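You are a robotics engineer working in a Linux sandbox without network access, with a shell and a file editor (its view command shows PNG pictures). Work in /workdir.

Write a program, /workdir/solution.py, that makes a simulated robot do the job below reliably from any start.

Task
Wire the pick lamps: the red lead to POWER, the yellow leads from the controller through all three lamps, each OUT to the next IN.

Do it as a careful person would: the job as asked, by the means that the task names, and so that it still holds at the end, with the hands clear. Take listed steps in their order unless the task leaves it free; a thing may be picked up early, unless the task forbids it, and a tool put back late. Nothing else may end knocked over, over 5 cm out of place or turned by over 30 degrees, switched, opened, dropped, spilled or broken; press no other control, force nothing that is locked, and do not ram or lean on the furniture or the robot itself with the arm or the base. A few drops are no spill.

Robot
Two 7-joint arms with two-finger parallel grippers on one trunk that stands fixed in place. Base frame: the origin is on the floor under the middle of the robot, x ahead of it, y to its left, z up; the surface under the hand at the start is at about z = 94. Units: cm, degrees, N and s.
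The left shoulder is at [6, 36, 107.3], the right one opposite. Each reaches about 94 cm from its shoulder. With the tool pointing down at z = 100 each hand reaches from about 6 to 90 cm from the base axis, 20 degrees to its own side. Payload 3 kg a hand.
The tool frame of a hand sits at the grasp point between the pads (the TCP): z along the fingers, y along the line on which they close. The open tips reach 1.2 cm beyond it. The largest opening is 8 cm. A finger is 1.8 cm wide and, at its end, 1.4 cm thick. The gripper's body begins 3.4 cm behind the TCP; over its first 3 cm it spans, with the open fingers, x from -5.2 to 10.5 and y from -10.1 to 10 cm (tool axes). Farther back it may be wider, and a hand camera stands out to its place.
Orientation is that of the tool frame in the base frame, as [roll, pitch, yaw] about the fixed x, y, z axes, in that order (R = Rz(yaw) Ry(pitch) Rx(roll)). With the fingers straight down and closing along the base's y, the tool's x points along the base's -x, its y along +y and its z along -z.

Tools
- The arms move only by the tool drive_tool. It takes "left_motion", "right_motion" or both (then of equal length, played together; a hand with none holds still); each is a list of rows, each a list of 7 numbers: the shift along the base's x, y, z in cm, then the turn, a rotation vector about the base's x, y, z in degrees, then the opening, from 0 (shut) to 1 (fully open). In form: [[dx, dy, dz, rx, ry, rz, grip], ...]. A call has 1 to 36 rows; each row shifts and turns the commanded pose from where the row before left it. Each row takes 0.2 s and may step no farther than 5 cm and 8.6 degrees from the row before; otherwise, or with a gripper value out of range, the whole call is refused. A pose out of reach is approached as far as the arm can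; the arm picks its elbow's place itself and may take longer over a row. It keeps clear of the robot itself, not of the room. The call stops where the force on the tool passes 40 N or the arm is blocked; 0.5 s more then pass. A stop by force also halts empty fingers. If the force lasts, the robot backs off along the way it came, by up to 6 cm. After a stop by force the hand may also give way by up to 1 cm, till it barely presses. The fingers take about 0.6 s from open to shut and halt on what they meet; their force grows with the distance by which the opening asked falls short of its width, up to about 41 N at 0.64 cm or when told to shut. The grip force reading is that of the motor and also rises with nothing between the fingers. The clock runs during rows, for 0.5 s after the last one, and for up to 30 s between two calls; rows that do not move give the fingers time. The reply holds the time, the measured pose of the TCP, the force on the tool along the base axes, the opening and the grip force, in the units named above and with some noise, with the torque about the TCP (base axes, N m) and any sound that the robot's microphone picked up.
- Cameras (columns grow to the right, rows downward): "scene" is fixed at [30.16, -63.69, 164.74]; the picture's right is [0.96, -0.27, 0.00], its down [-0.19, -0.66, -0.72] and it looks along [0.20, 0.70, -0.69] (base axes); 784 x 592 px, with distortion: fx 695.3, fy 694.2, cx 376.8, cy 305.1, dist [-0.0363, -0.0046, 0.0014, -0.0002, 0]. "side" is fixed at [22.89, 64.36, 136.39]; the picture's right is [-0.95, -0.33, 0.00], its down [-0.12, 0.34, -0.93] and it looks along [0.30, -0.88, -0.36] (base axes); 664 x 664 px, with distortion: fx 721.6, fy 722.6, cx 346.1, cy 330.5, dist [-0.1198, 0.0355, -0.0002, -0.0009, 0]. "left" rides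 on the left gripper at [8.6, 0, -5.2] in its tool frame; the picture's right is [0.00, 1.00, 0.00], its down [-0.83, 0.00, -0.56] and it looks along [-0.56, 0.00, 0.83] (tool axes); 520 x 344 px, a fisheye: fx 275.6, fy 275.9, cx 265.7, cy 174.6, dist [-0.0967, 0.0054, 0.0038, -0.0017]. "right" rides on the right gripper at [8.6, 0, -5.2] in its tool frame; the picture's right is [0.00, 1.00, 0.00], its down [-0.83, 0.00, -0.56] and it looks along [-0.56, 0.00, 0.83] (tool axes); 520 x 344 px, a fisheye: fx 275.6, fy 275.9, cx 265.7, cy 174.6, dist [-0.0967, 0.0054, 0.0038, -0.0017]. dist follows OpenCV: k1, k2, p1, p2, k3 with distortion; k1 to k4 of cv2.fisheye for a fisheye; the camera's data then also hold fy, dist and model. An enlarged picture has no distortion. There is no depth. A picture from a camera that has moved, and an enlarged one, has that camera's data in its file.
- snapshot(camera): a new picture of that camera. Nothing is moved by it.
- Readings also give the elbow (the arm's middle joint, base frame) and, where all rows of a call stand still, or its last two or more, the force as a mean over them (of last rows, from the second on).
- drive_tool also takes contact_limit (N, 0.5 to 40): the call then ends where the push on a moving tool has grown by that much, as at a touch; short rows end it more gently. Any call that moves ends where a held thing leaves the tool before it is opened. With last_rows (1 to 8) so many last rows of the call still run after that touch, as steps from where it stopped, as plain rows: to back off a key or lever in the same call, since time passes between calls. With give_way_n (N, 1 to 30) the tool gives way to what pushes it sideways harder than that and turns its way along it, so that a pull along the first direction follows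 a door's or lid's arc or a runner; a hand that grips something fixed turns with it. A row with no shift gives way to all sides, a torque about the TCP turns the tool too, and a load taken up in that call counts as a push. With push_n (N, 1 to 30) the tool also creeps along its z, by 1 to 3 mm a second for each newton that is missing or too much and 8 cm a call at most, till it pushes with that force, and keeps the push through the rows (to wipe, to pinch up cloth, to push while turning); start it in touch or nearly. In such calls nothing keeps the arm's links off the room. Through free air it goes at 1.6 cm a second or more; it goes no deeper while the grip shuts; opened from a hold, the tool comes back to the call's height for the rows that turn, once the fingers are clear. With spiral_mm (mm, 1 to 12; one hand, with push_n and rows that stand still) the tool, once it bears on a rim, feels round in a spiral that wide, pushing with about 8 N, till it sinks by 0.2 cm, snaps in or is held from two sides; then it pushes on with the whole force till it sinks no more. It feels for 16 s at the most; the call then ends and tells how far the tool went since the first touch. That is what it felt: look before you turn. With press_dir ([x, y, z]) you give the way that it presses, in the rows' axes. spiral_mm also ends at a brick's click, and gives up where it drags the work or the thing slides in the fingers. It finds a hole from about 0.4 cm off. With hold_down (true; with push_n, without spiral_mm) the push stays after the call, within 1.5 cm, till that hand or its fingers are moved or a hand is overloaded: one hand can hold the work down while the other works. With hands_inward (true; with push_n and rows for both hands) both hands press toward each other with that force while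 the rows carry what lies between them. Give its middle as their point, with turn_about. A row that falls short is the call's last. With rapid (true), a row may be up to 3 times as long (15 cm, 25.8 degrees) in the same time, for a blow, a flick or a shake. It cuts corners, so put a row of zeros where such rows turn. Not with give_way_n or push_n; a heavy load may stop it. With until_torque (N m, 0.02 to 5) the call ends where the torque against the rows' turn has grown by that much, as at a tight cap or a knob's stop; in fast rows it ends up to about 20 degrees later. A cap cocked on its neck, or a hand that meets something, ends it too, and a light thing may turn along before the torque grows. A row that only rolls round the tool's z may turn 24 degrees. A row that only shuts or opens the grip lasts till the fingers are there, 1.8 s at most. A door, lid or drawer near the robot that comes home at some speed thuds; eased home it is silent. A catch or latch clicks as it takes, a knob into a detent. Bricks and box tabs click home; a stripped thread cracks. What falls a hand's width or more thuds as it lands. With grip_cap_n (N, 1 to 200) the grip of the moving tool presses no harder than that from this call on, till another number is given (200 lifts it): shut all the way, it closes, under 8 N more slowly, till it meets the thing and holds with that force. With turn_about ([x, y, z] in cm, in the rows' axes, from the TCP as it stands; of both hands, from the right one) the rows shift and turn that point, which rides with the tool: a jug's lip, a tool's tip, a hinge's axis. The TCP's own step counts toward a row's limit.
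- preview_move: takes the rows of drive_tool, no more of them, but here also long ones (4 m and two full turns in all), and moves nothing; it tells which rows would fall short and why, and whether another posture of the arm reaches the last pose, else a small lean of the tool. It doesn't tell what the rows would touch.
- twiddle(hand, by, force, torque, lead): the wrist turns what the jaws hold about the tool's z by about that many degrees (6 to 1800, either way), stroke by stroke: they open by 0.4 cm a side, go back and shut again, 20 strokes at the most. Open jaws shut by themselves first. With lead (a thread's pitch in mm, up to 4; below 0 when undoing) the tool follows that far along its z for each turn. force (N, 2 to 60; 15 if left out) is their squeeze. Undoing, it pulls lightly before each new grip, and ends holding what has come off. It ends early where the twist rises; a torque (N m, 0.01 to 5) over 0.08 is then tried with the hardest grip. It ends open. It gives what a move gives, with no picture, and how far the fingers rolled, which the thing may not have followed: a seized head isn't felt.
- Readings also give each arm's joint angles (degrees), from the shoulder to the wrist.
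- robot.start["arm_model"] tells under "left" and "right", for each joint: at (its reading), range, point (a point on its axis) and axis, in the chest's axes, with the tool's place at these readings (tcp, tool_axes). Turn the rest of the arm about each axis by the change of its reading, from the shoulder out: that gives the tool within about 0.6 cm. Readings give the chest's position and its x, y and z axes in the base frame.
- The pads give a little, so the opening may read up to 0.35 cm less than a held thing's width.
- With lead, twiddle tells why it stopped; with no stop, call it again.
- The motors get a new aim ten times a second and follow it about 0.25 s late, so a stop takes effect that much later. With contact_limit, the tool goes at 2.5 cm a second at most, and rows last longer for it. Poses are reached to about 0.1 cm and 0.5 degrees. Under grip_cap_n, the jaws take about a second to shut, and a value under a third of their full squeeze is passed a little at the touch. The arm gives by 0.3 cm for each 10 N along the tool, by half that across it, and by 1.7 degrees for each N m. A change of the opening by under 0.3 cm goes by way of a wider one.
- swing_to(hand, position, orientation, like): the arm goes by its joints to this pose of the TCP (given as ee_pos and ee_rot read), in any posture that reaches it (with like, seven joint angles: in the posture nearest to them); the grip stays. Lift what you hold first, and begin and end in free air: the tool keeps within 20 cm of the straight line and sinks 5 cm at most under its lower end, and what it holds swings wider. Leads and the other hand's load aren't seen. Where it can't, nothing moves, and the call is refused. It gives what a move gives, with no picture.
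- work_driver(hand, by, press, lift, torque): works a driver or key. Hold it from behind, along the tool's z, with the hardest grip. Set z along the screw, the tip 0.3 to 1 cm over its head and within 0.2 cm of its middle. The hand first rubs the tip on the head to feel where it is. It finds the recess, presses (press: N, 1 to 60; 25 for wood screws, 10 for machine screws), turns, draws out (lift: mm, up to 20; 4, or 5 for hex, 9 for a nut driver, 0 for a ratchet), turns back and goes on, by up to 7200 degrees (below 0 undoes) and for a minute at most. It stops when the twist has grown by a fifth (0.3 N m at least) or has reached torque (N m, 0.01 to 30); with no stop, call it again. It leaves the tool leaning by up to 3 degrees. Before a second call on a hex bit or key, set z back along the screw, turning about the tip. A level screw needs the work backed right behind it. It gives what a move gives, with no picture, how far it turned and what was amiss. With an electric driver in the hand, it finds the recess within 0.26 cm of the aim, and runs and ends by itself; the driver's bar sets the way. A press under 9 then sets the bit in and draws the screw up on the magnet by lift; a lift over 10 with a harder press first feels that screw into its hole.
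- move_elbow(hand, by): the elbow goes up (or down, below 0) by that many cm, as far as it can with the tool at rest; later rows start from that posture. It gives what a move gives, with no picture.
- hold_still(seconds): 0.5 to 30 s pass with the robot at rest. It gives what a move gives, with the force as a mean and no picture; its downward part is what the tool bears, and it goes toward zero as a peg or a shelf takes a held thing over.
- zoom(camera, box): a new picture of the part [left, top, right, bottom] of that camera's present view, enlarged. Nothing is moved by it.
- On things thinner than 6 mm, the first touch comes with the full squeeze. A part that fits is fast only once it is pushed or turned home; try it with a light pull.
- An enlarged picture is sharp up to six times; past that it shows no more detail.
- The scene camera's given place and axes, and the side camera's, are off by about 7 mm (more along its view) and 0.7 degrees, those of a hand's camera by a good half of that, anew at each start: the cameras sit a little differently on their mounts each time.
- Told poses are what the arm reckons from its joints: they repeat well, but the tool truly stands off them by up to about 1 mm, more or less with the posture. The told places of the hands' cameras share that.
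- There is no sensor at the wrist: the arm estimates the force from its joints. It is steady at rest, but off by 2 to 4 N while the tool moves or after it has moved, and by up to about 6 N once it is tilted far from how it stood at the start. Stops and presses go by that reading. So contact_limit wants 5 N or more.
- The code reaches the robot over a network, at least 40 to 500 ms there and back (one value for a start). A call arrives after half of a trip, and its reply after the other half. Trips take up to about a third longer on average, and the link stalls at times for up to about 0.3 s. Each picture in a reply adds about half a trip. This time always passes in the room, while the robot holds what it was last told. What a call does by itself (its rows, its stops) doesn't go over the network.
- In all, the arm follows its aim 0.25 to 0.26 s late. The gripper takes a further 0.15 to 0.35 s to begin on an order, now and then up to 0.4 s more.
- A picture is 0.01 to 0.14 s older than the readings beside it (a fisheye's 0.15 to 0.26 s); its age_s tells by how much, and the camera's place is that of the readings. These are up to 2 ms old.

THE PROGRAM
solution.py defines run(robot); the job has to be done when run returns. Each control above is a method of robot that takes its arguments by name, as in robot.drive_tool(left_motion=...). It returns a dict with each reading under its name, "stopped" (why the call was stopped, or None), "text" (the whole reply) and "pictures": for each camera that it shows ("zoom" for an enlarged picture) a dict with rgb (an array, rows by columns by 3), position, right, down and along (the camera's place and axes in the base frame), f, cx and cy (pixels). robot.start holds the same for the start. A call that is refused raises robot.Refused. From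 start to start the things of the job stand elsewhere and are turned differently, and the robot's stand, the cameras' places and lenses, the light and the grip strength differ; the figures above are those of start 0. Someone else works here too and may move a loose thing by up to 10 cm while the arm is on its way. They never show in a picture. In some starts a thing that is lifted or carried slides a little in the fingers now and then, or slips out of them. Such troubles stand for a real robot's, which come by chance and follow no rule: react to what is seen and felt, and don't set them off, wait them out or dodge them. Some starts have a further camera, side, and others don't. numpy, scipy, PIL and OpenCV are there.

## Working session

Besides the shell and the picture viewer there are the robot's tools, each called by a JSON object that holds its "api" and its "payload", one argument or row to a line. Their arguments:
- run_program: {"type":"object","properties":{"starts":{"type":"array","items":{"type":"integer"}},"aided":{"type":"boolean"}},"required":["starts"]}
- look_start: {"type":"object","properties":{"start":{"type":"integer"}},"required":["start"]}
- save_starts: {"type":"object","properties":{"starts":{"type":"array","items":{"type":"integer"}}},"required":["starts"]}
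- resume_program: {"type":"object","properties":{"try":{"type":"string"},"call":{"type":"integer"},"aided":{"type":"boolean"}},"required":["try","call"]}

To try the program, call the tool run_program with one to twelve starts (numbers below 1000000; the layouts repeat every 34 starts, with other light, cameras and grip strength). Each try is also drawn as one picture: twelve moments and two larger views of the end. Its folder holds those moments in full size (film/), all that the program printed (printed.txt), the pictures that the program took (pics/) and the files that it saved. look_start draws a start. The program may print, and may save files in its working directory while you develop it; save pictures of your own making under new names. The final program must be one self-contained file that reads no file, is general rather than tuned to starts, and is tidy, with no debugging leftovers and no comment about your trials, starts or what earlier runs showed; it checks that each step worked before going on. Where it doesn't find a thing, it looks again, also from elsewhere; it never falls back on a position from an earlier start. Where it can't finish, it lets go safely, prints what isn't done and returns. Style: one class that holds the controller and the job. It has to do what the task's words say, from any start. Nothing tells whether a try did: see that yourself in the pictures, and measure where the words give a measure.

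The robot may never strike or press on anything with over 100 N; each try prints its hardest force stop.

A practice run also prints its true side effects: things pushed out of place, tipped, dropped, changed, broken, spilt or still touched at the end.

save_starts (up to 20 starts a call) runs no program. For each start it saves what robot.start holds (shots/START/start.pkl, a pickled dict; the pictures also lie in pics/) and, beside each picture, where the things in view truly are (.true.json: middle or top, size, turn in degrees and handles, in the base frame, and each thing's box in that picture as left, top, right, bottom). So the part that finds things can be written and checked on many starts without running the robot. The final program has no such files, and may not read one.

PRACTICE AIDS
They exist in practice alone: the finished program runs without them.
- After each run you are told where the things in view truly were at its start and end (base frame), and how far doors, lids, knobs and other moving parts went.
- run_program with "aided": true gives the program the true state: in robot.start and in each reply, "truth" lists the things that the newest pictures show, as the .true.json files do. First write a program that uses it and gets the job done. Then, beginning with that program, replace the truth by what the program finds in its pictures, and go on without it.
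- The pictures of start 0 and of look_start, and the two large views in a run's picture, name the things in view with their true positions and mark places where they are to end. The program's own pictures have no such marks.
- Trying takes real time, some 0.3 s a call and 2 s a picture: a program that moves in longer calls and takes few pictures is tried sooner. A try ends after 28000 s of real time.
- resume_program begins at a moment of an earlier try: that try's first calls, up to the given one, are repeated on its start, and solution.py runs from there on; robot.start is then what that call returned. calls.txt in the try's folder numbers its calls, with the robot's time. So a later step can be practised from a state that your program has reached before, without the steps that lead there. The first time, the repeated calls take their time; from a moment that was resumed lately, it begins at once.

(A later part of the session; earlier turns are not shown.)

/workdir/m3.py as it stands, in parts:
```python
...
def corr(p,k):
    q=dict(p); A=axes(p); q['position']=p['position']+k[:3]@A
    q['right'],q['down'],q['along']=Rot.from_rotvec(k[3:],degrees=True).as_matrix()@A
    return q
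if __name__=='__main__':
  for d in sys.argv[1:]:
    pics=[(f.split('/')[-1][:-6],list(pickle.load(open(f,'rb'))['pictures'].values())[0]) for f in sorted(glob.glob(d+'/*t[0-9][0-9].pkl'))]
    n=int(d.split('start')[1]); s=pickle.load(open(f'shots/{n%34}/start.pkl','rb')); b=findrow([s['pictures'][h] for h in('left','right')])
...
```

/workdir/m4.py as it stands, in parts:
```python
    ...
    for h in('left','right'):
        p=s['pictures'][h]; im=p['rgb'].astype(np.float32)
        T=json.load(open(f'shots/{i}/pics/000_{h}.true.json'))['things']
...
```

```bash
cd /workdir; df -h . | tail -1; cat > job.py <<'E'
"""Wire the pick lamps: battery to POWER, then controller -> lamp 1 -> lamp 2 -> lamp 3.

Lengths are in cm, angles in degrees, forces in N, places in the base frame.
A plug's frame has x toward its pin, y to its left and z up.
"""
import itertools
from types import SimpleNamespace

import cv2
import numpy as np
from scipy import ndimage
from scipy.optimize import least_squares
from scipy.spatial.transform import Rotation

BENCH = 94.0
UP = np.array([0.0, 0.0, 1.0])
SIDE = {"left": 1, "right": -1}

# The row of boxes, from the battery's end.
SOCKET_NAMES = ("controller POWER", "controller OUT", "lamp 1 IN", "lamp 1 OUT",
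                "lamp 2 IN", "lamp 2 OUT", "lamp 3 IN")
SOCKET_STEPS = np.array([0.0, 6.4, 13.3, 19.7, 26.6, 33.0, 39.9])
SOCKET_HEIGHT = 3.6
BOX_HEIGHT = 10.5
RING_RADIUS = 1.2
HOLE_RADIUS = 0.32
LINKS = (("red", (0,)), ("yellow", (1, 2)), ("yellow", (3, 4)), ("yellow", (5, 6)))

# A plug: a body with rounded edges, a pin ahead of it and a boot behind it.
BODY = np.array([1.5, 0.8, 0.8])
ROUNDING = 0.22
PIN = 1.0
BOOT = 1.0
CORE = np.array(list(itertools.product((-1, 1), repeat=3))) * (BODY - ROUNDING)
CABLE_LENGTH = 25.0
CABLE_RADIUS = 0.22

# The hold: fingers leaning toward the box, so that the hand clears both box and bench.
TILT = 25.0
HOLD_BACK = 0.65
HOLD_HIGH = 1.05
OPEN = 2.8
FINGER = 1.4
# Solid parts of the hand as (low corner, high corner) in tool axes.
HAND_BODY = ((-2.0, -10.2, -10.5), (2.0, 10.2, -3.4))
HAND_BLOCK = ((-5.2, -1.9, -8.3), (-2.9, 1.9, -4.6))
HAND_CAMERA = ((7.7, -1.3, -8.5), (10.2, 1.3, -5.1))

TRIES_PER_LINK = 14


# ---------------------------------------------------------------- geometry

def turn(axis, angle):
    return Rotation.from_euler(axis, angle, degrees=True).as_matrix()


def tool_axes(tilt, yaw):
    """Fingers down, leaning forward by tilt, the whole turned about the vertical by yaw."""
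    return turn("z", yaw) @ turn("y", -tilt) @ np.diag([-1.0, 1.0, -1.0])


def unit(vectors):
    return vectors / (np.linalg.norm(vectors, axis=-1, keepdims=True) + 1e-12)


def wrap(angle):
    return (angle + 180.0) % 360.0 - 180.0


def heading(vector):
    return float(np.degrees(np.arctan2(vector[1], vector[0])))


def grid(xs, ys, zs):
    return np.stack(np.meshgrid(xs, ys, zs, indexing="ij"), -1)


def box_distance(points, low, high):
    """Signed distance of points from an upright box, negative inside."""
    out = np.maximum(np.asarray(low) - points, points - np.asarray(high))
    return np.linalg.norm(np.maximum(out, 0), axis=-1) + np.minimum(out.max(-1), 0)


def box_edges(low, high, count=40):
    """Points along the twelve edges of a box."""
    share = np.linspace(0, 1, count)
    edges = [np.roll(np.column_stack([share, np.full(count, a), np.full(count, b)]), k, 1)
             for k in range(3) for a in (0, 1) for b in (0, 1)]
    return low + np.vstack(edges) * np.subtract(high, low)


def plug_distance(plug, points):
    """Signed distance of points from a plug, its pin and boot included."""
    local = (points - plug.centre) @ plug.axes
    stem = np.array([BODY[0] + PIN, 0.35, 0.35])
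    return np.minimum(box_distance(local, -BODY, BODY), box_distance(local, -stem, stem))


def plug_points(plug):
    """Points all through a plug, its pin and boot included."""
    body = grid(*[np.linspace(-half, half, n) for half, n in zip(BODY, (13, 5, 5))])
    stem = grid(np.linspace(-BODY[0] - BOOT, BODY[0] + PIN, 17), (-0.3, 0.3), (0.3,))
    return plug.centre + np.vstack([body.reshape(-1, 3), stem.reshape(-1, 3)]) @ plug.axes.T


# ---------------------------------------------------------------- pictures

def make_view(picture):
    """A hand camera's picture with its grey values and how red and how yellow it is."""
    rgb = cv2.GaussianBlur(np.asarray(picture["rgb"], np.float32), (0, 0), 0.6)
    r, g, b = cv2.split(rgb)
    tint = {"red": r - np.maximum(g, b), "yellow": np.minimum(r, g) - b}
    least = {"red": 0.16, "yellow": 0.12}
    mask = {colour: np.clip(0.5 + (tint[colour] / (r + 30) - least[colour]) / 0.16, 0, 1)
            for colour in tint}
    return SimpleNamespace(
        origin=np.array(picture["position"], float),
        axes=np.array([picture["right"], picture["down"], picture["along"]], float),
        focal=np.array([picture["f"], picture.get("fy", picture["f"])]),
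        centre=np.array([picture["cx"], picture["cy"]]),
        dist=picture["dist"] if picture.get("model") == "fisheye" else None,
        grey=rgb.mean(2), tint=tint, mask=mask)


def remounted(view, error):
    """The view with its camera shifted and turned by a mounting error, in its own axes."""
    axes = Rotation.from_rotvec(error[3:], degrees=True).as_matrix() @ view.axes
    return SimpleNamespace(**{**vars(view), "origin": view.origin + error[:3] @ view.axes,
                              "axes": axes})


def project(view, points):
    seen = (points - view.origin) @ view.axes.T
    if view.dist is None:
        return view.centre + view.focal * seen[..., :2] / seen[..., 2:]
    radius = np.linalg.norm(seen[..., :2], axis=-1, keepdims=True) + 1e-9
    angle = np.minimum(np.arctan2(radius, seen[..., 2:]), 1.4)
    bent = angle * (1 + sum(k * angle ** (2 * n + 2) for n, k in enumerate(view.dist)))
    return view.centre + view.focal * seen[..., :2] * bent / radius


def sample(view, image, points):
    """The image's values where the points appear; NaN outside the picture."""
    pixels = project(view, points)
    return ndimage.map_coordinates(image, [pixels[..., 1], pixels[..., 0]], order=1, cval=np.nan)


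def colour_in_all(views, colour, points):
    """How surely the points have this colour in every view that shows them."""
    shown = [sample(view, view.mask[colour], points) for view in views]
    return np.nan_to_num(np.fmin.reduce(shown))


def onto_plane(view, points, place, normal):
    """The points moved along their lines of sight onto a plane."""
    sight = points - view.origin
    return view.origin + sight * (((place - view.origin) @ normal) / (sight @ normal))[..., None]


# ---------------------------------------------------------------- sockets

def make_row(x, y, z, yaw):
    """The sockets' places, and the axes that a seated plug has."""
    axes = turn("z", yaw)
    return SimpleNamespace(sockets=np.array([x, y, z]) - SOCKET_STEPS[:, None] * axes[:, 1],
                           axes=axes, inward=axes[:, 0], left=axes[:, 1], yaw=yaw)


def search_row(views):
    """The rough place of the seven white rings, or None."""
    cell = 0.25
    xs, ys = np.arange(40, 95, cell), np.arange(-70, 70, cell)
    places = grid(xs, ys, [BENCH + SOCKET_HEIGHT])
    around = np.arange(8) * np.pi / 4
    circle = np.column_stack([0 * around, np.cos(around), np.sin(around)])
    ringness = 0
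    for view in views:
        light = np.log(view.grey + 8)
        step = (sample(view, light, places + 0.65 * RING_RADIUS * circle)
                - sample(view, light, places + 1.4 * RING_RADIUS * circle))
        weakest = np.sort(np.nan_to_num(step), -1)[..., :3].mean(-1)
        ringness = ringness + ndimage.maximum_filter(np.clip(weakest, 0, 0.3), 5)
    best, row = 0.1, None
    for yaw in np.arange(-30.0, 30.5):
        shifts = np.round(SOCKET_STEPS[:, None] * turn("z", yaw)[:2, 1] / cell).astype(int)
        rings = np.stack([np.roll(ringness, tuple(shift), (0, 1)) for shift in shifts])
        score = ndimage.gaussian_filter((rings.mean(0) + rings.min(0)) / 2, 1.5)
        i, j = np.unravel_index(score.argmax(), score.shape)
        if score[i, j] > best:
            best, row = score[i, j], make_row(xs[i], ys[j], BENCH + SOCKET_HEIGHT, yaw)
    return row


def match_socket(view, row, guess, reach, search):
    """Where on the boxes' face the middle of a socket shows, comparing out to reach."""
    cell = reach / 24
    span = np.arange(-round((reach + search) / cell), round((reach + search) / cell) + 1) * cell
    patch = sample(view, view.grey, guess + grid([0], span, span)[0] @ row.axes.T)
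    if np.isnan(patch).mean() > 0.4:
        return None
    patch = np.nan_to_num(patch, nan=np.nanmedian(patch)).astype(np.float32)
    radius = np.hypot(*np.mgrid[-24:25, -24:25]) * cell
    ring = ((radius > HOLE_RADIUS) & (radius < RING_RADIUS)).astype(np.float32)
    score = cv2.matchTemplate(patch, cv2.GaussianBlur(ring, (0, 0), 1.2), cv2.TM_CCOEFF_NORMED)
    i, j = np.unravel_index(score.argmax(), score.shape)
    if score[i, j] < 0.8:
        return None
    return guess + span[i + 24] * row.left + span[j + 24] * UP


def centre_circle(view, row, middle, radius, band):
    """Centre a bright or dark disc on the boxes' face by its rim; None if it is half hidden."""
    around = np.arange(48) * np.pi / 24
    spokes = np.outer(np.cos(around), row.left) + np.outer(np.sin(around), UP)
    radii = radius + np.linspace(-band, band, 45)
    for _ in range(2):
        grey = sample(view, view.grey, middle + spokes[:, None] * radii[:, None])
        if np.isnan(grey).any(1).sum() > 12:
            return None
        inner, outer = grey[:, :6].mean(1), grey[:, -6:].mean(1)
        contrast = abs(np.nanmedian(inner - outer))
        clean = ((abs(inner - np.nanmedian(inner)) < 0.2 * contrast)
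                 & (abs(outer - np.nanmedian(outer)) < 0.2 * contrast))
        if clean.sum() < 36:
            return None
        inside = (grey[clean] - outer[clean, None]) / (inner - outer)[clean, None]
        rim = 2 * band * np.clip(inside, -0.2, 1.2).mean(1)
        terms = np.column_stack([np.cos(around), np.sin(around), np.ones(48)])[clean]
        shift = np.linalg.lstsq(terms, rim, rcond=None)[0]
        middle = middle + shift[0] * row.left + shift[1] * UP
    return middle


def ring_pixels(view, row):
    """{socket: pixel} for the rings that the view shows whole."""
    pixels = {}
    for socket, guess in enumerate(row.sockets):
        middle = match_socket(view, row, guess, 1.35 * RING_RADIUS, 1.8)
        if middle is not None:
            middle = centre_circle(view, row, middle, RING_RADIUS, 0.45)
        if middle is not None:
            pixels[socket] = project(view, middle)
    return pixels


def adjust_row(row, sightings):
    """Fit the row and both cameras' mounting errors to (hand, view, ring pixels) sightings."""
    def mounts(values):
        return {"left": values[4:10], "right": values[10:16]}

    def misses(values):
        sockets = make_row(*values[:4]).sockets
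        parts = [[(values[2] - BENCH - SOCKET_HEIGHT) / 0.03], values[4:] / 0.5]
        for hand, view, pixels in sightings:
            seen = project(remounted(view, mounts(values)[hand]), sockets[list(pixels)])
            parts.append((seen - list(pixels.values())).ravel() / 0.6)
        return np.concatenate(parts)

    fit = least_squares(misses, np.r_[row.sockets[0], row.yaw, np.zeros(12)], loss="soft_l1")
    return make_row(*fit.x[:4]), mounts(fit.x), float(np.median(abs(fit.fun)))


# ---------------------------------------------------------------- plugs

def make_plug(colour, centre, axes):
    return SimpleNamespace(colour=colour, centre=np.array(centre, float), axes=axes,
                           support=0.0, socket=None, mate=None, cable=None)


def flat_corners(view, frame, centre, axes):
    """The body's core corners and their roundings on a plane across the line of sight."""
    seen = (centre + CORE @ axes.T - view.origin) @ frame.axes.T
    scale = frame.distance / seen[:, 2]
    return seen[:, :2] * scale[:, None], ROUNDING * scale


def outline_points(view, plug, reach):
    """The edge of the plug's colour, looked for within reach of its expected outline."""
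    sight = unit(plug.centre - view.origin)
    across = unit(np.cross(view.axes[1], sight))
    frame = SimpleNamespace(axes=np.array([across, np.cross(sight, across), sight]),
                            distance=np.linalg.norm(plug.centre - view.origin))
    corners, rounding = flat_corners(view, frame, plug.centre, plug.axes)
    hull = cv2.convexHull(corners.astype(np.float32), returnPoints=False)[:, 0]
    starts, normals = [], []
    for a, b in zip(hull, np.roll(hull, -1)):
        side = corners[b] - corners[a]
        normal = unit(np.array([side[1], -side[0]]))
        normal *= np.sign(normal @ (corners[a] - corners.mean(0)))
        count = int(np.ceil(np.linalg.norm(side) / 0.13))
        for share in (np.arange(count) + 0.5) / max(count, 1):
            radius = rounding[a] + share * (rounding[b] - rounding[a])
            starts.append(corners[a] + share * side + radius * normal)
            normals.append(normal)
    starts, normals = np.array(starts), np.array(normals)

    pixel = frame.distance / view.focal[0]
    gap = max(1.6 * pixel, 0.03)
    offsets = np.arange(-reach, reach + 1e-6, gap / 5)
    flat = starts[:, None] + normals[:, None] * offsets[:, None]

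    def along(image, shift):
        return sample(view, image, plug.centre + (flat + shift * normals[:, None]) @ frame.axes[:2])

    tint, mask = view.tint[plug.colour], view.mask[plug.colour]
    fall = along(tint, -gap / 2) - along(tint, gap / 2)
    shown = ~np.isnan(fall).any(1)
    fall = np.nan_to_num(fall * (along(mask, -1.3 * gap) > 0.5) * (along(mask, 1.3 * gap) < 0.7))
    steepest = fall.argmax(1)
    lines = np.arange(len(starts))
    found = shown & (fall[lines, steepest] > 12) & (abs(offsets[steepest]) < 0.95 * reach)
    return SimpleNamespace(view=view, frame=frame, points=flat[lines, steepest][found],
                           shown=int(shown.sum()), slack=max(0.5 * pixel, 0.02))


def outline_misses(edge, centre, axes):
    """How far outside the body's outline each edge point lies."""
    corners, rounding = flat_corners(edge.view, edge.frame, centre, axes)
    sides = (corners[:, None] - corners[None])[~np.eye(8, dtype=bool)]
    around = np.arange(24) * np.pi / 12
    normals = np.vstack([unit(sides[:, ::-1] * [1, -1]),
                         np.column_stack([np.cos(around), np.sin(around)])])
    extent = (normals @ corners.T + rounding).max(1)
    return (edge.points @ normals.T - extent).max(1)


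def fit_plug(views, guess, spread, reaches=(0.6, 0.35, 0.25)):
    """The plug's pose that best explains its outline in all the views.

    spread says how far it may lie from the guess: three shifts, then three turns, in its
    own axes. The result's support is the share of its outline that was really seen.
    """
    def pose(values):
        return (guess.centre + guess.axes @ values[:3],
                guess.axes @ Rotation.from_rotvec(values[3:], degrees=True).as_matrix())

    def misses(values):
        scaled = np.concatenate([outline_misses(e, *pose(values)) / e.slack for e in edges])
        softened = np.sign(scaled) * soft * np.sqrt(np.log1p((scaled / soft) ** 2))
        return np.r_[0.4 * softened, values / spread]

    values = np.zeros(6)
    plug = make_plug(guess.colour, guess.centre, guess.axes)
    for reach in reaches:
        edges = [outline_points(view, plug, reach) for view in views]
        if sum(len(edge.points) for edge in edges) < 12:
            return plug
        soft = max(1.0, (reach - 0.2) / 2 / edges[0].slack)
        values = least_squares(misses, values, x_scale=spread, max_nfev=15).x
        plug = make_plug(guess.colour, *pose(values))
    good = sum((abs(outline_misses(e, plug.centre, plug.axes)) < 2.5 * e.slack).sum() for e in edges)
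    inside = grid(np.linspace(-1.2, 1.2, 7), (-0.62, 0.62), (0.55,)) @ plug.axes.T + plug.centre
    if colour_in_all(views, plug.colour, inside).mean() > 0.8:
        plug.support = float(good / max(sum(edge.shown for edge in edges), 1))
    return plug


def seated_plugs(views, row):
    """The plugs that stick in sockets, with how far each stands out from the face."""
    plugs = []
    for (socket, place), colour in itertools.product(enumerate(row.sockets), ("red", "yellow")):
        guess = make_plug(colour, place - (BODY[0] + 0.2) * row.inward, row.axes)
        if colour_in_all(views, colour, guess.centre + 0.5 * CORE @ row.axes.T).mean() < 0.6:
            continue
        plug = fit_plug(views, guess, (1.0, 0.15, 0.04, 2.0, 2.0, 3.0))
        plug.gap = float((place - plug.centre) @ row.inward - BODY[0])
        if plug.support > 0.45 and plug.gap < PIN:
            plug.socket = socket
            plugs.append(plug)
    return plugs


def loose_plugs(views, row, colour, known):
    """The plugs of one colour that lie before the row; which end is the pin is still open."""
    cell = 0.2
    middle = np.mean([view.origin for view in views], axis=0)
    xs = np.arange(middle[0] - 16, row.sockets[:, 0].max(), cell)
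    ys = np.arange(middle[1] - 32, middle[1] + 32, cell)
    heights, yaws = BENCH + BODY[2] + np.array([0.0, 0.7, 1.4, 2.1]), np.arange(-90, 90, 10)
    layers = colour_in_all(views, colour, grid(xs, ys, heights)).astype(np.float32)
    window = grid(*2 * [np.arange(-12, 13) * cell], [0])[:, :, 0]
    scores = []
    for yaw in yaws:
        depth = box_distance((window @ turn("z", yaw))[..., :2], -BODY[:2], BODY[:2])
        body, border = depth < -0.1, (depth > 0.25) & (depth < 0.65)
        kernel = body / body.sum() - 0.4 * border / border.sum()
        scores.append(cv2.filter2D(layers, -1, kernel.astype(np.float32)))
    scores = np.stack(scores, -1) - 0.03 * (heights - heights[0])[:, None]
    best = scores.max((2, 3))
    peaks = np.argwhere((best == ndimage.maximum_filter(best, 7)) & (best > 0.62))
    fits = []
    for i, j in sorted(peaks, key=lambda peak: -best[tuple(peak)])[:14]:
        level, way = np.unravel_index(scores[i, j].argmax(), scores.shape[2:])
        guess = make_plug(colour, (xs[i], ys[j], heights[level]), turn("z", yaws[way]))
        if all(plug_distance(other, guess.centre) > 0 for other in known):
            fits.append(fit_plug(views, guess, (1.0, 1.0, 0.3, 4.0, 4.0, 20.0)))
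    plugs = []
    for plug in sorted(fits, key=lambda fit: -fit.support):
        core = plug.centre + 0.7 * CORE @ plug.axes.T
        if plug.support > 0.45 and all(plug_distance(o, core).min() > 0 for o in known + plugs):
            plugs.append(plug)
    return plugs


# ---------------------------------------------------------------- cables

def cable_end(view, plug, end):
    """Where and which way a cable would leave that end (+1 or -1), as seen on the bench."""
    points = plug.centre + np.outer([BODY[0] + BOOT + 0.2, 4.0], end * plug.axes[:, 0])
    near, far = onto_plane(view, points, (BENCH + CABLE_RADIUS) * UP, UP)
    return near, heading(far - near)


def follow_cable(view, colour, start, way, length):
    """Smooth paths along the colour. Yields for each half centimetre the cheapest ones:
    (length so far, costs, headings, paths)."""
    stride = 0.5
    bends = np.array([0, 3, -3, 7, -7, 12, -12, 19, -19, 28, -28], float)
    width = 0.13 * view.focal[0] / (view.origin[2] - BENCH)
    ridge = np.clip(cv2.GaussianBlur(view.mask[colour], (0, 0), width) / 0.6, 0, 1)
    aside = turn("z", way)[:, 1]
    shifts, swings = grid((-0.2, 0, 0.2), (-10, 0, 10), [0]).reshape(-1, 3).T[:2]
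    paths = (start + shifts[:, None] * aside)[:, None]
    ways, costs = way + swings, swings ** 2 / 300 + shifts ** 2 * 5
    for step in range(1, int(length / stride) + 1):
        parent = np.repeat(np.arange(len(ways)), len(bends))
        bend = np.tile(bends, len(ways))
        ways = ways[parent] + bend
        ahead = np.column_stack([np.cos(np.radians(ways)), np.sin(np.radians(ways)), 0 * ways])
        places = paths[parent, -1] + stride * ahead
        missing = 1 - np.nan_to_num(sample(view, ridge, places), nan=0.6)
        costs = costs[parent] + 1.5 * missing + bend ** 2 / 300
        order = np.argsort(costs)
        cells = np.round(np.column_stack([places[:, :2] / 0.2, ways / 7]))[order] @ [1e6, 1e3, 1]
        keep = order[np.sort(np.unique(cells, return_index=True)[1])][:500]
        paths = np.concatenate([paths[parent[keep]], places[keep, None]], axis=1)
        ways, costs = ways[keep], costs[keep]
        yield step * stride, costs, ways, paths


def cable_routes(view, plugs):
    """{(plug, end, other plug, its end): (cost, path)} for cables that could join two plugs."""
    ends = {(i, end): cable_end(view, plug, end) for i, plug in enumerate(plugs)
            for end in ((-1, 1) if plug.socket is None else (-1,))}
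    routes = {}
    for source, (start, way) in ends.items():
        for length, costs, ways, paths in follow_cable(view, "yellow", start, way, 1.25 * CABLE_LENGTH):
            if costs[0] > 20:
                break
            if length < 0.75 * CABLE_LENGTH:
                continue
            for target, (goal, goal_way) in ends.items():
                total = (costs + (np.linalg.norm(paths[:, -1] - goal, axis=1) / 0.35) ** 2
                         + (wrap(ways - goal_way + 180) / 20) ** 2
                         + ((length - CABLE_LENGTH) / 1.5) ** 2)
                best = total.argmin()
                if target[0] != source[0] and total[best] < routes.get(source + target, (30,))[0]:
                    routes[source + target] = (float(total[best]), paths[best])
    return routes


def point_pin_away(plug, cable_at):
    if cable_at > 0:
        plug.axes = plug.axes @ turn("z", 180)


def orient_alone(views, plug):
    """Turn a plug's frame so that its pin is at the end from which no cable leads."""
    trails = {end: min((list(follow_cable(view, plug.colour, *cable_end(view, plug, end), 10))[-1]
                        for view in views), key=lambda trail: trail[1][0]) for end in (-1, 1)}
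    end = min(trails, key=lambda e: trails[e][1][0])
    plug.cable = trails[end][3][0]
    point_pin_away(plug, end)


def pair_plugs(views, plugs):
    """Give each yellow plug its mate and its cable, by the cheapest set of cables."""
    routes = {}
    for view in views:
        for key, (cost, path) in cable_routes(view, plugs).items():
            for name, way in ((key, path), (key[2:] + key[:2], path[::-1])):
                routes.setdefault(name, []).append((cost, way))
    prices = {key: np.mean((sorted(cost for cost, _ in found) + [30])[:2])
              for key, found in routes.items()}

    def cheapest(left):
        if not left:
            return 0.0, []
        cost, keys = cheapest(left[1:])
        options = [(cost + 11, keys)]
        for key, price in prices.items():
            if key[0] == left[0] and key[2] in left[1:]:
                cost, keys = cheapest([i for i in left[1:] if i != key[2]])
                options.append((cost + price, keys + [key]))
        return min(options)

    for key in cheapest(list(range(len(plugs))))[1]:
        one, other = plugs[key[0]], plugs[key[2]]
        path = min(routes[key], key=lambda route: route[0])[1]
        one.mate, one.cable, other.mate, other.cable = other, path, one, path[::-1]
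        one.price = other.price = prices[key]
        point_pin_away(one, key[1])
        point_pin_away(other, key[3])


def find_plugs(views, row):
    """All the plugs in the views, seated or loose, with their cables."""
    plugs = seated_plugs(views, row)
    for colour in ("red", "yellow"):
        plugs += loose_plugs(views, row, colour, plugs)
    pair_plugs(views, [plug for plug in plugs if plug.colour == "yellow"])
    for plug in plugs:
        if plug.mate is None and plug.socket is None:
            orient_alone(views, plug)
    return plugs


def curl(cable):
    """How far a cable turns to the left along its way."""
    steps = np.diff(cable, axis=0)
    return wrap(np.diff(np.degrees(np.arctan2(steps[:, 1], steps[:, 0])))).sum()
E
cat > t1.py <<'E'
import pickle,json,time,sys,glob
from job import *
import job
def draw(view,pic,plugs,scale=2):
    im=cv2.resize(np.ascontiguousarray(pic[...,::-1]),None,fx=scale,fy=scale,interpolation=cv2.INTER_CUBIC)
    P=lambda X:tuple(np.round((project(view,np.array(X))+.5)*scale-.5).astype(int).tolist())
    for k,p in enumerate(plugs):
        C=p.centre+np.sign(CORE)*BODY@p.axes.T
        for i in range(8):
            for j in range(i):
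                if bin(i^j).count('1')==1: cv2.line(im,P(C[i]),P(C[j]),(255,0,255),1)
        cv2.circle(im,P(p.centre+2.5*p.axes[:,0]),3,(0,0,255),-1)
        cv2.putText(im,f'{k}:{p.support:.2f}',P(p.centre+[4,0,0]),0,.45,(0,255,0),1)
        if p.cable is not None:
            for q in p.cable: cv2.circle(im,P(q),1,[(255,0,0),(0,0,255),(0,128,0),(0,0,0)][min(k,next((i for i,o in enumerate(plugs) if o is p.mate),k))%4],-1)
    return im
def desc(p,plugs=()):
    e=Rotation.from_matrix(p.axes).as_euler('ZYX',degrees=True)
    m=next((i for i,o in enumerate(plugs) if o is p.mate),None)
    return f"{p.colour[0]} {p.centre.round(2).tolist()} ypr {e.round(1).tolist()} s{p.support:.2f}"+(f" sock {p.socket} gap {p.gap:.2f}" if p.socket is not None else "")+(f" mate {m} {getattr(p,'price',0):.1f} L{(len(p.cable)-1)/2} curl {curl(p.cable):.0f}" if m is not None else "")
if __name__=='__main__':
  for d in sorted(glob.glob('runs/008_start*')):
    n=int(d.split('start')[1]); s=pickle.load(open(f'shots/{n}/start.pkl','rb'))
    t=time.time(); row=search_row([make_view(s['pictures'][h]) for h in SIDE]); print(n,row.sockets[0],row.yaw,time.time()-t)
    pics=[(f.split('/')[-1][:-6],make_view(list(pickle.load(open(f,'rb'))['pictures'].values())[0])) for f in sorted(glob.glob(d+'/*t[0-9][0-9].pkl'))]
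    S=[(h,v,ring_pixels(v,row)) for h,v in pics]; print([len(x[2]) for x in S])
    for sub in [range(8),(4,5,6,1),(4,5,0),(4,5,6,7),(4,5,0,1)]:
        r,m,e=adjust_row(row,[S[i+o] for o in(0,8) for i in sub]); print('  ',r.sockets[0].round(2),round(r.yaw,2),m['left'].round(2),m['right'].round(2),round(e,2))
E
python3 t1.py
```

```text
/dev/vda        252G  1.8G   80G   3% /
0 [64.  11.  97.6] 0.0 0.6329219341278076
[7, 7, 7, 4, 4, 6, 5, 7, 7, 6, 7, 3, 5, 3, 5, 7]
   [64.3  11.12 97.59] -0.01 [-0.05  0.11  0.37 -0.02 -0.45  0.46] [-0.24  0.29 -0.68 -0.14 -0.03 -0.01] 0.22
   [64.29 11.12 97.59] 0.0 [-0.05  0.07  0.38  0.1  -0.43  0.47] [-0.26  0.3  -0.7  -0.22 -0.05  0.  ] 0.16
   [64.36 11.11 97.6 ] -0.22 [ 0.04  0.13  0.35 -0.04 -0.27  0.37] [-0.18  0.26 -0.7  -0.12  0.1  -0.12] 0.26
   [64.33 11.12 97.59] -0.07 [-0.04  0.11  0.36  0.   -0.43  0.44] [-0.21  0.27 -0.68 -0.12  0.03 -0.04] 0.19
   [64.3  11.11 97.6 ] -0.03 [-0.04  0.09  0.35  0.04 -0.43  0.46] [-0.25  0.29 -0.69 -0.16 -0.05 -0.04] 0.22
14 [58.5 11.5 97.6] 0.0 0.5980947017669678
[7, 6, 7, 4, 4, 6, 4, 7, 7, 6, 7, 5, 6, 4, 5, 7]
   [59.11 11.18 97.59] 0.25 [-0.47  0.47  0.92  0.46  0.08  0.04] [-0.04 -0.44  0.55  0.14 -0.35 -0.12] 0.33
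   [59.1  11.21 97.6 ] 0.24 [-0.42  0.5   0.88  0.33  0.12  0.1 ] [-0.04 -0.45  0.55  0.19 -0.38 -0.07] 0.21
   [59.04 11.22 97.6 ] 0.45 [-0.53  0.5   0.86  0.35 -0.08  0.19] [-0.09 -0.41  0.52  0.09 -0.52  0.  ] 0.36
   [59.16 11.2  97.58] 0.15 [-0.41  0.51  0.89  0.33  0.16  0.05] [-0.02 -0.45  0.56  0.19 -0.32 -0.15] 0.28
   [59.07 11.19 97.6 ] 0.31 [-0.46  0.48  0.9   0.41  0.08  0.09] [-0.06 -0.41  0.53  0.06 -0.44 -0.06] 0.32
6 [74.  26.5 97.6] 0.0 0.5646872520446777
[7, 7, 7, 4, 4, 4, 5, 7, 7, 6, 7, 3, 5, 3, 5, 7]
   [74.31 26.24 97.59] -0.01 [-0.34  0.05 -0.65  0.06 -0.07 -0.37] [-0.24 -0.08 -0.29  0.52 -0.2   0.06] 0.37
   [74.27 26.26 97.59] 0.07 [-0.4   0.08 -0.67 -0.   -0.21 -0.31] [-0.24 -0.01 -0.34  0.38 -0.2   0.14] 0.35
   [74.36 26.28 97.6 ] -0.13 [-0.17  0.09 -0.6   0.02  0.15 -0.33] [-0.12 -0.07 -0.32  0.47 -0.02 -0.01] 0.31
   [74.32 26.24 97.59] -0.04 [-0.34  0.06 -0.65  0.05 -0.09 -0.37] [-0.16 -0.08 -0.31  0.54 -0.07  0.03] 0.38
   [74.28 26.27 97.6 ] 0.08 [-0.39  0.11 -0.66 -0.05 -0.21 -0.27] [-0.23  0.03 -0.32  0.28 -0.2   0.1 ] 0.31
```

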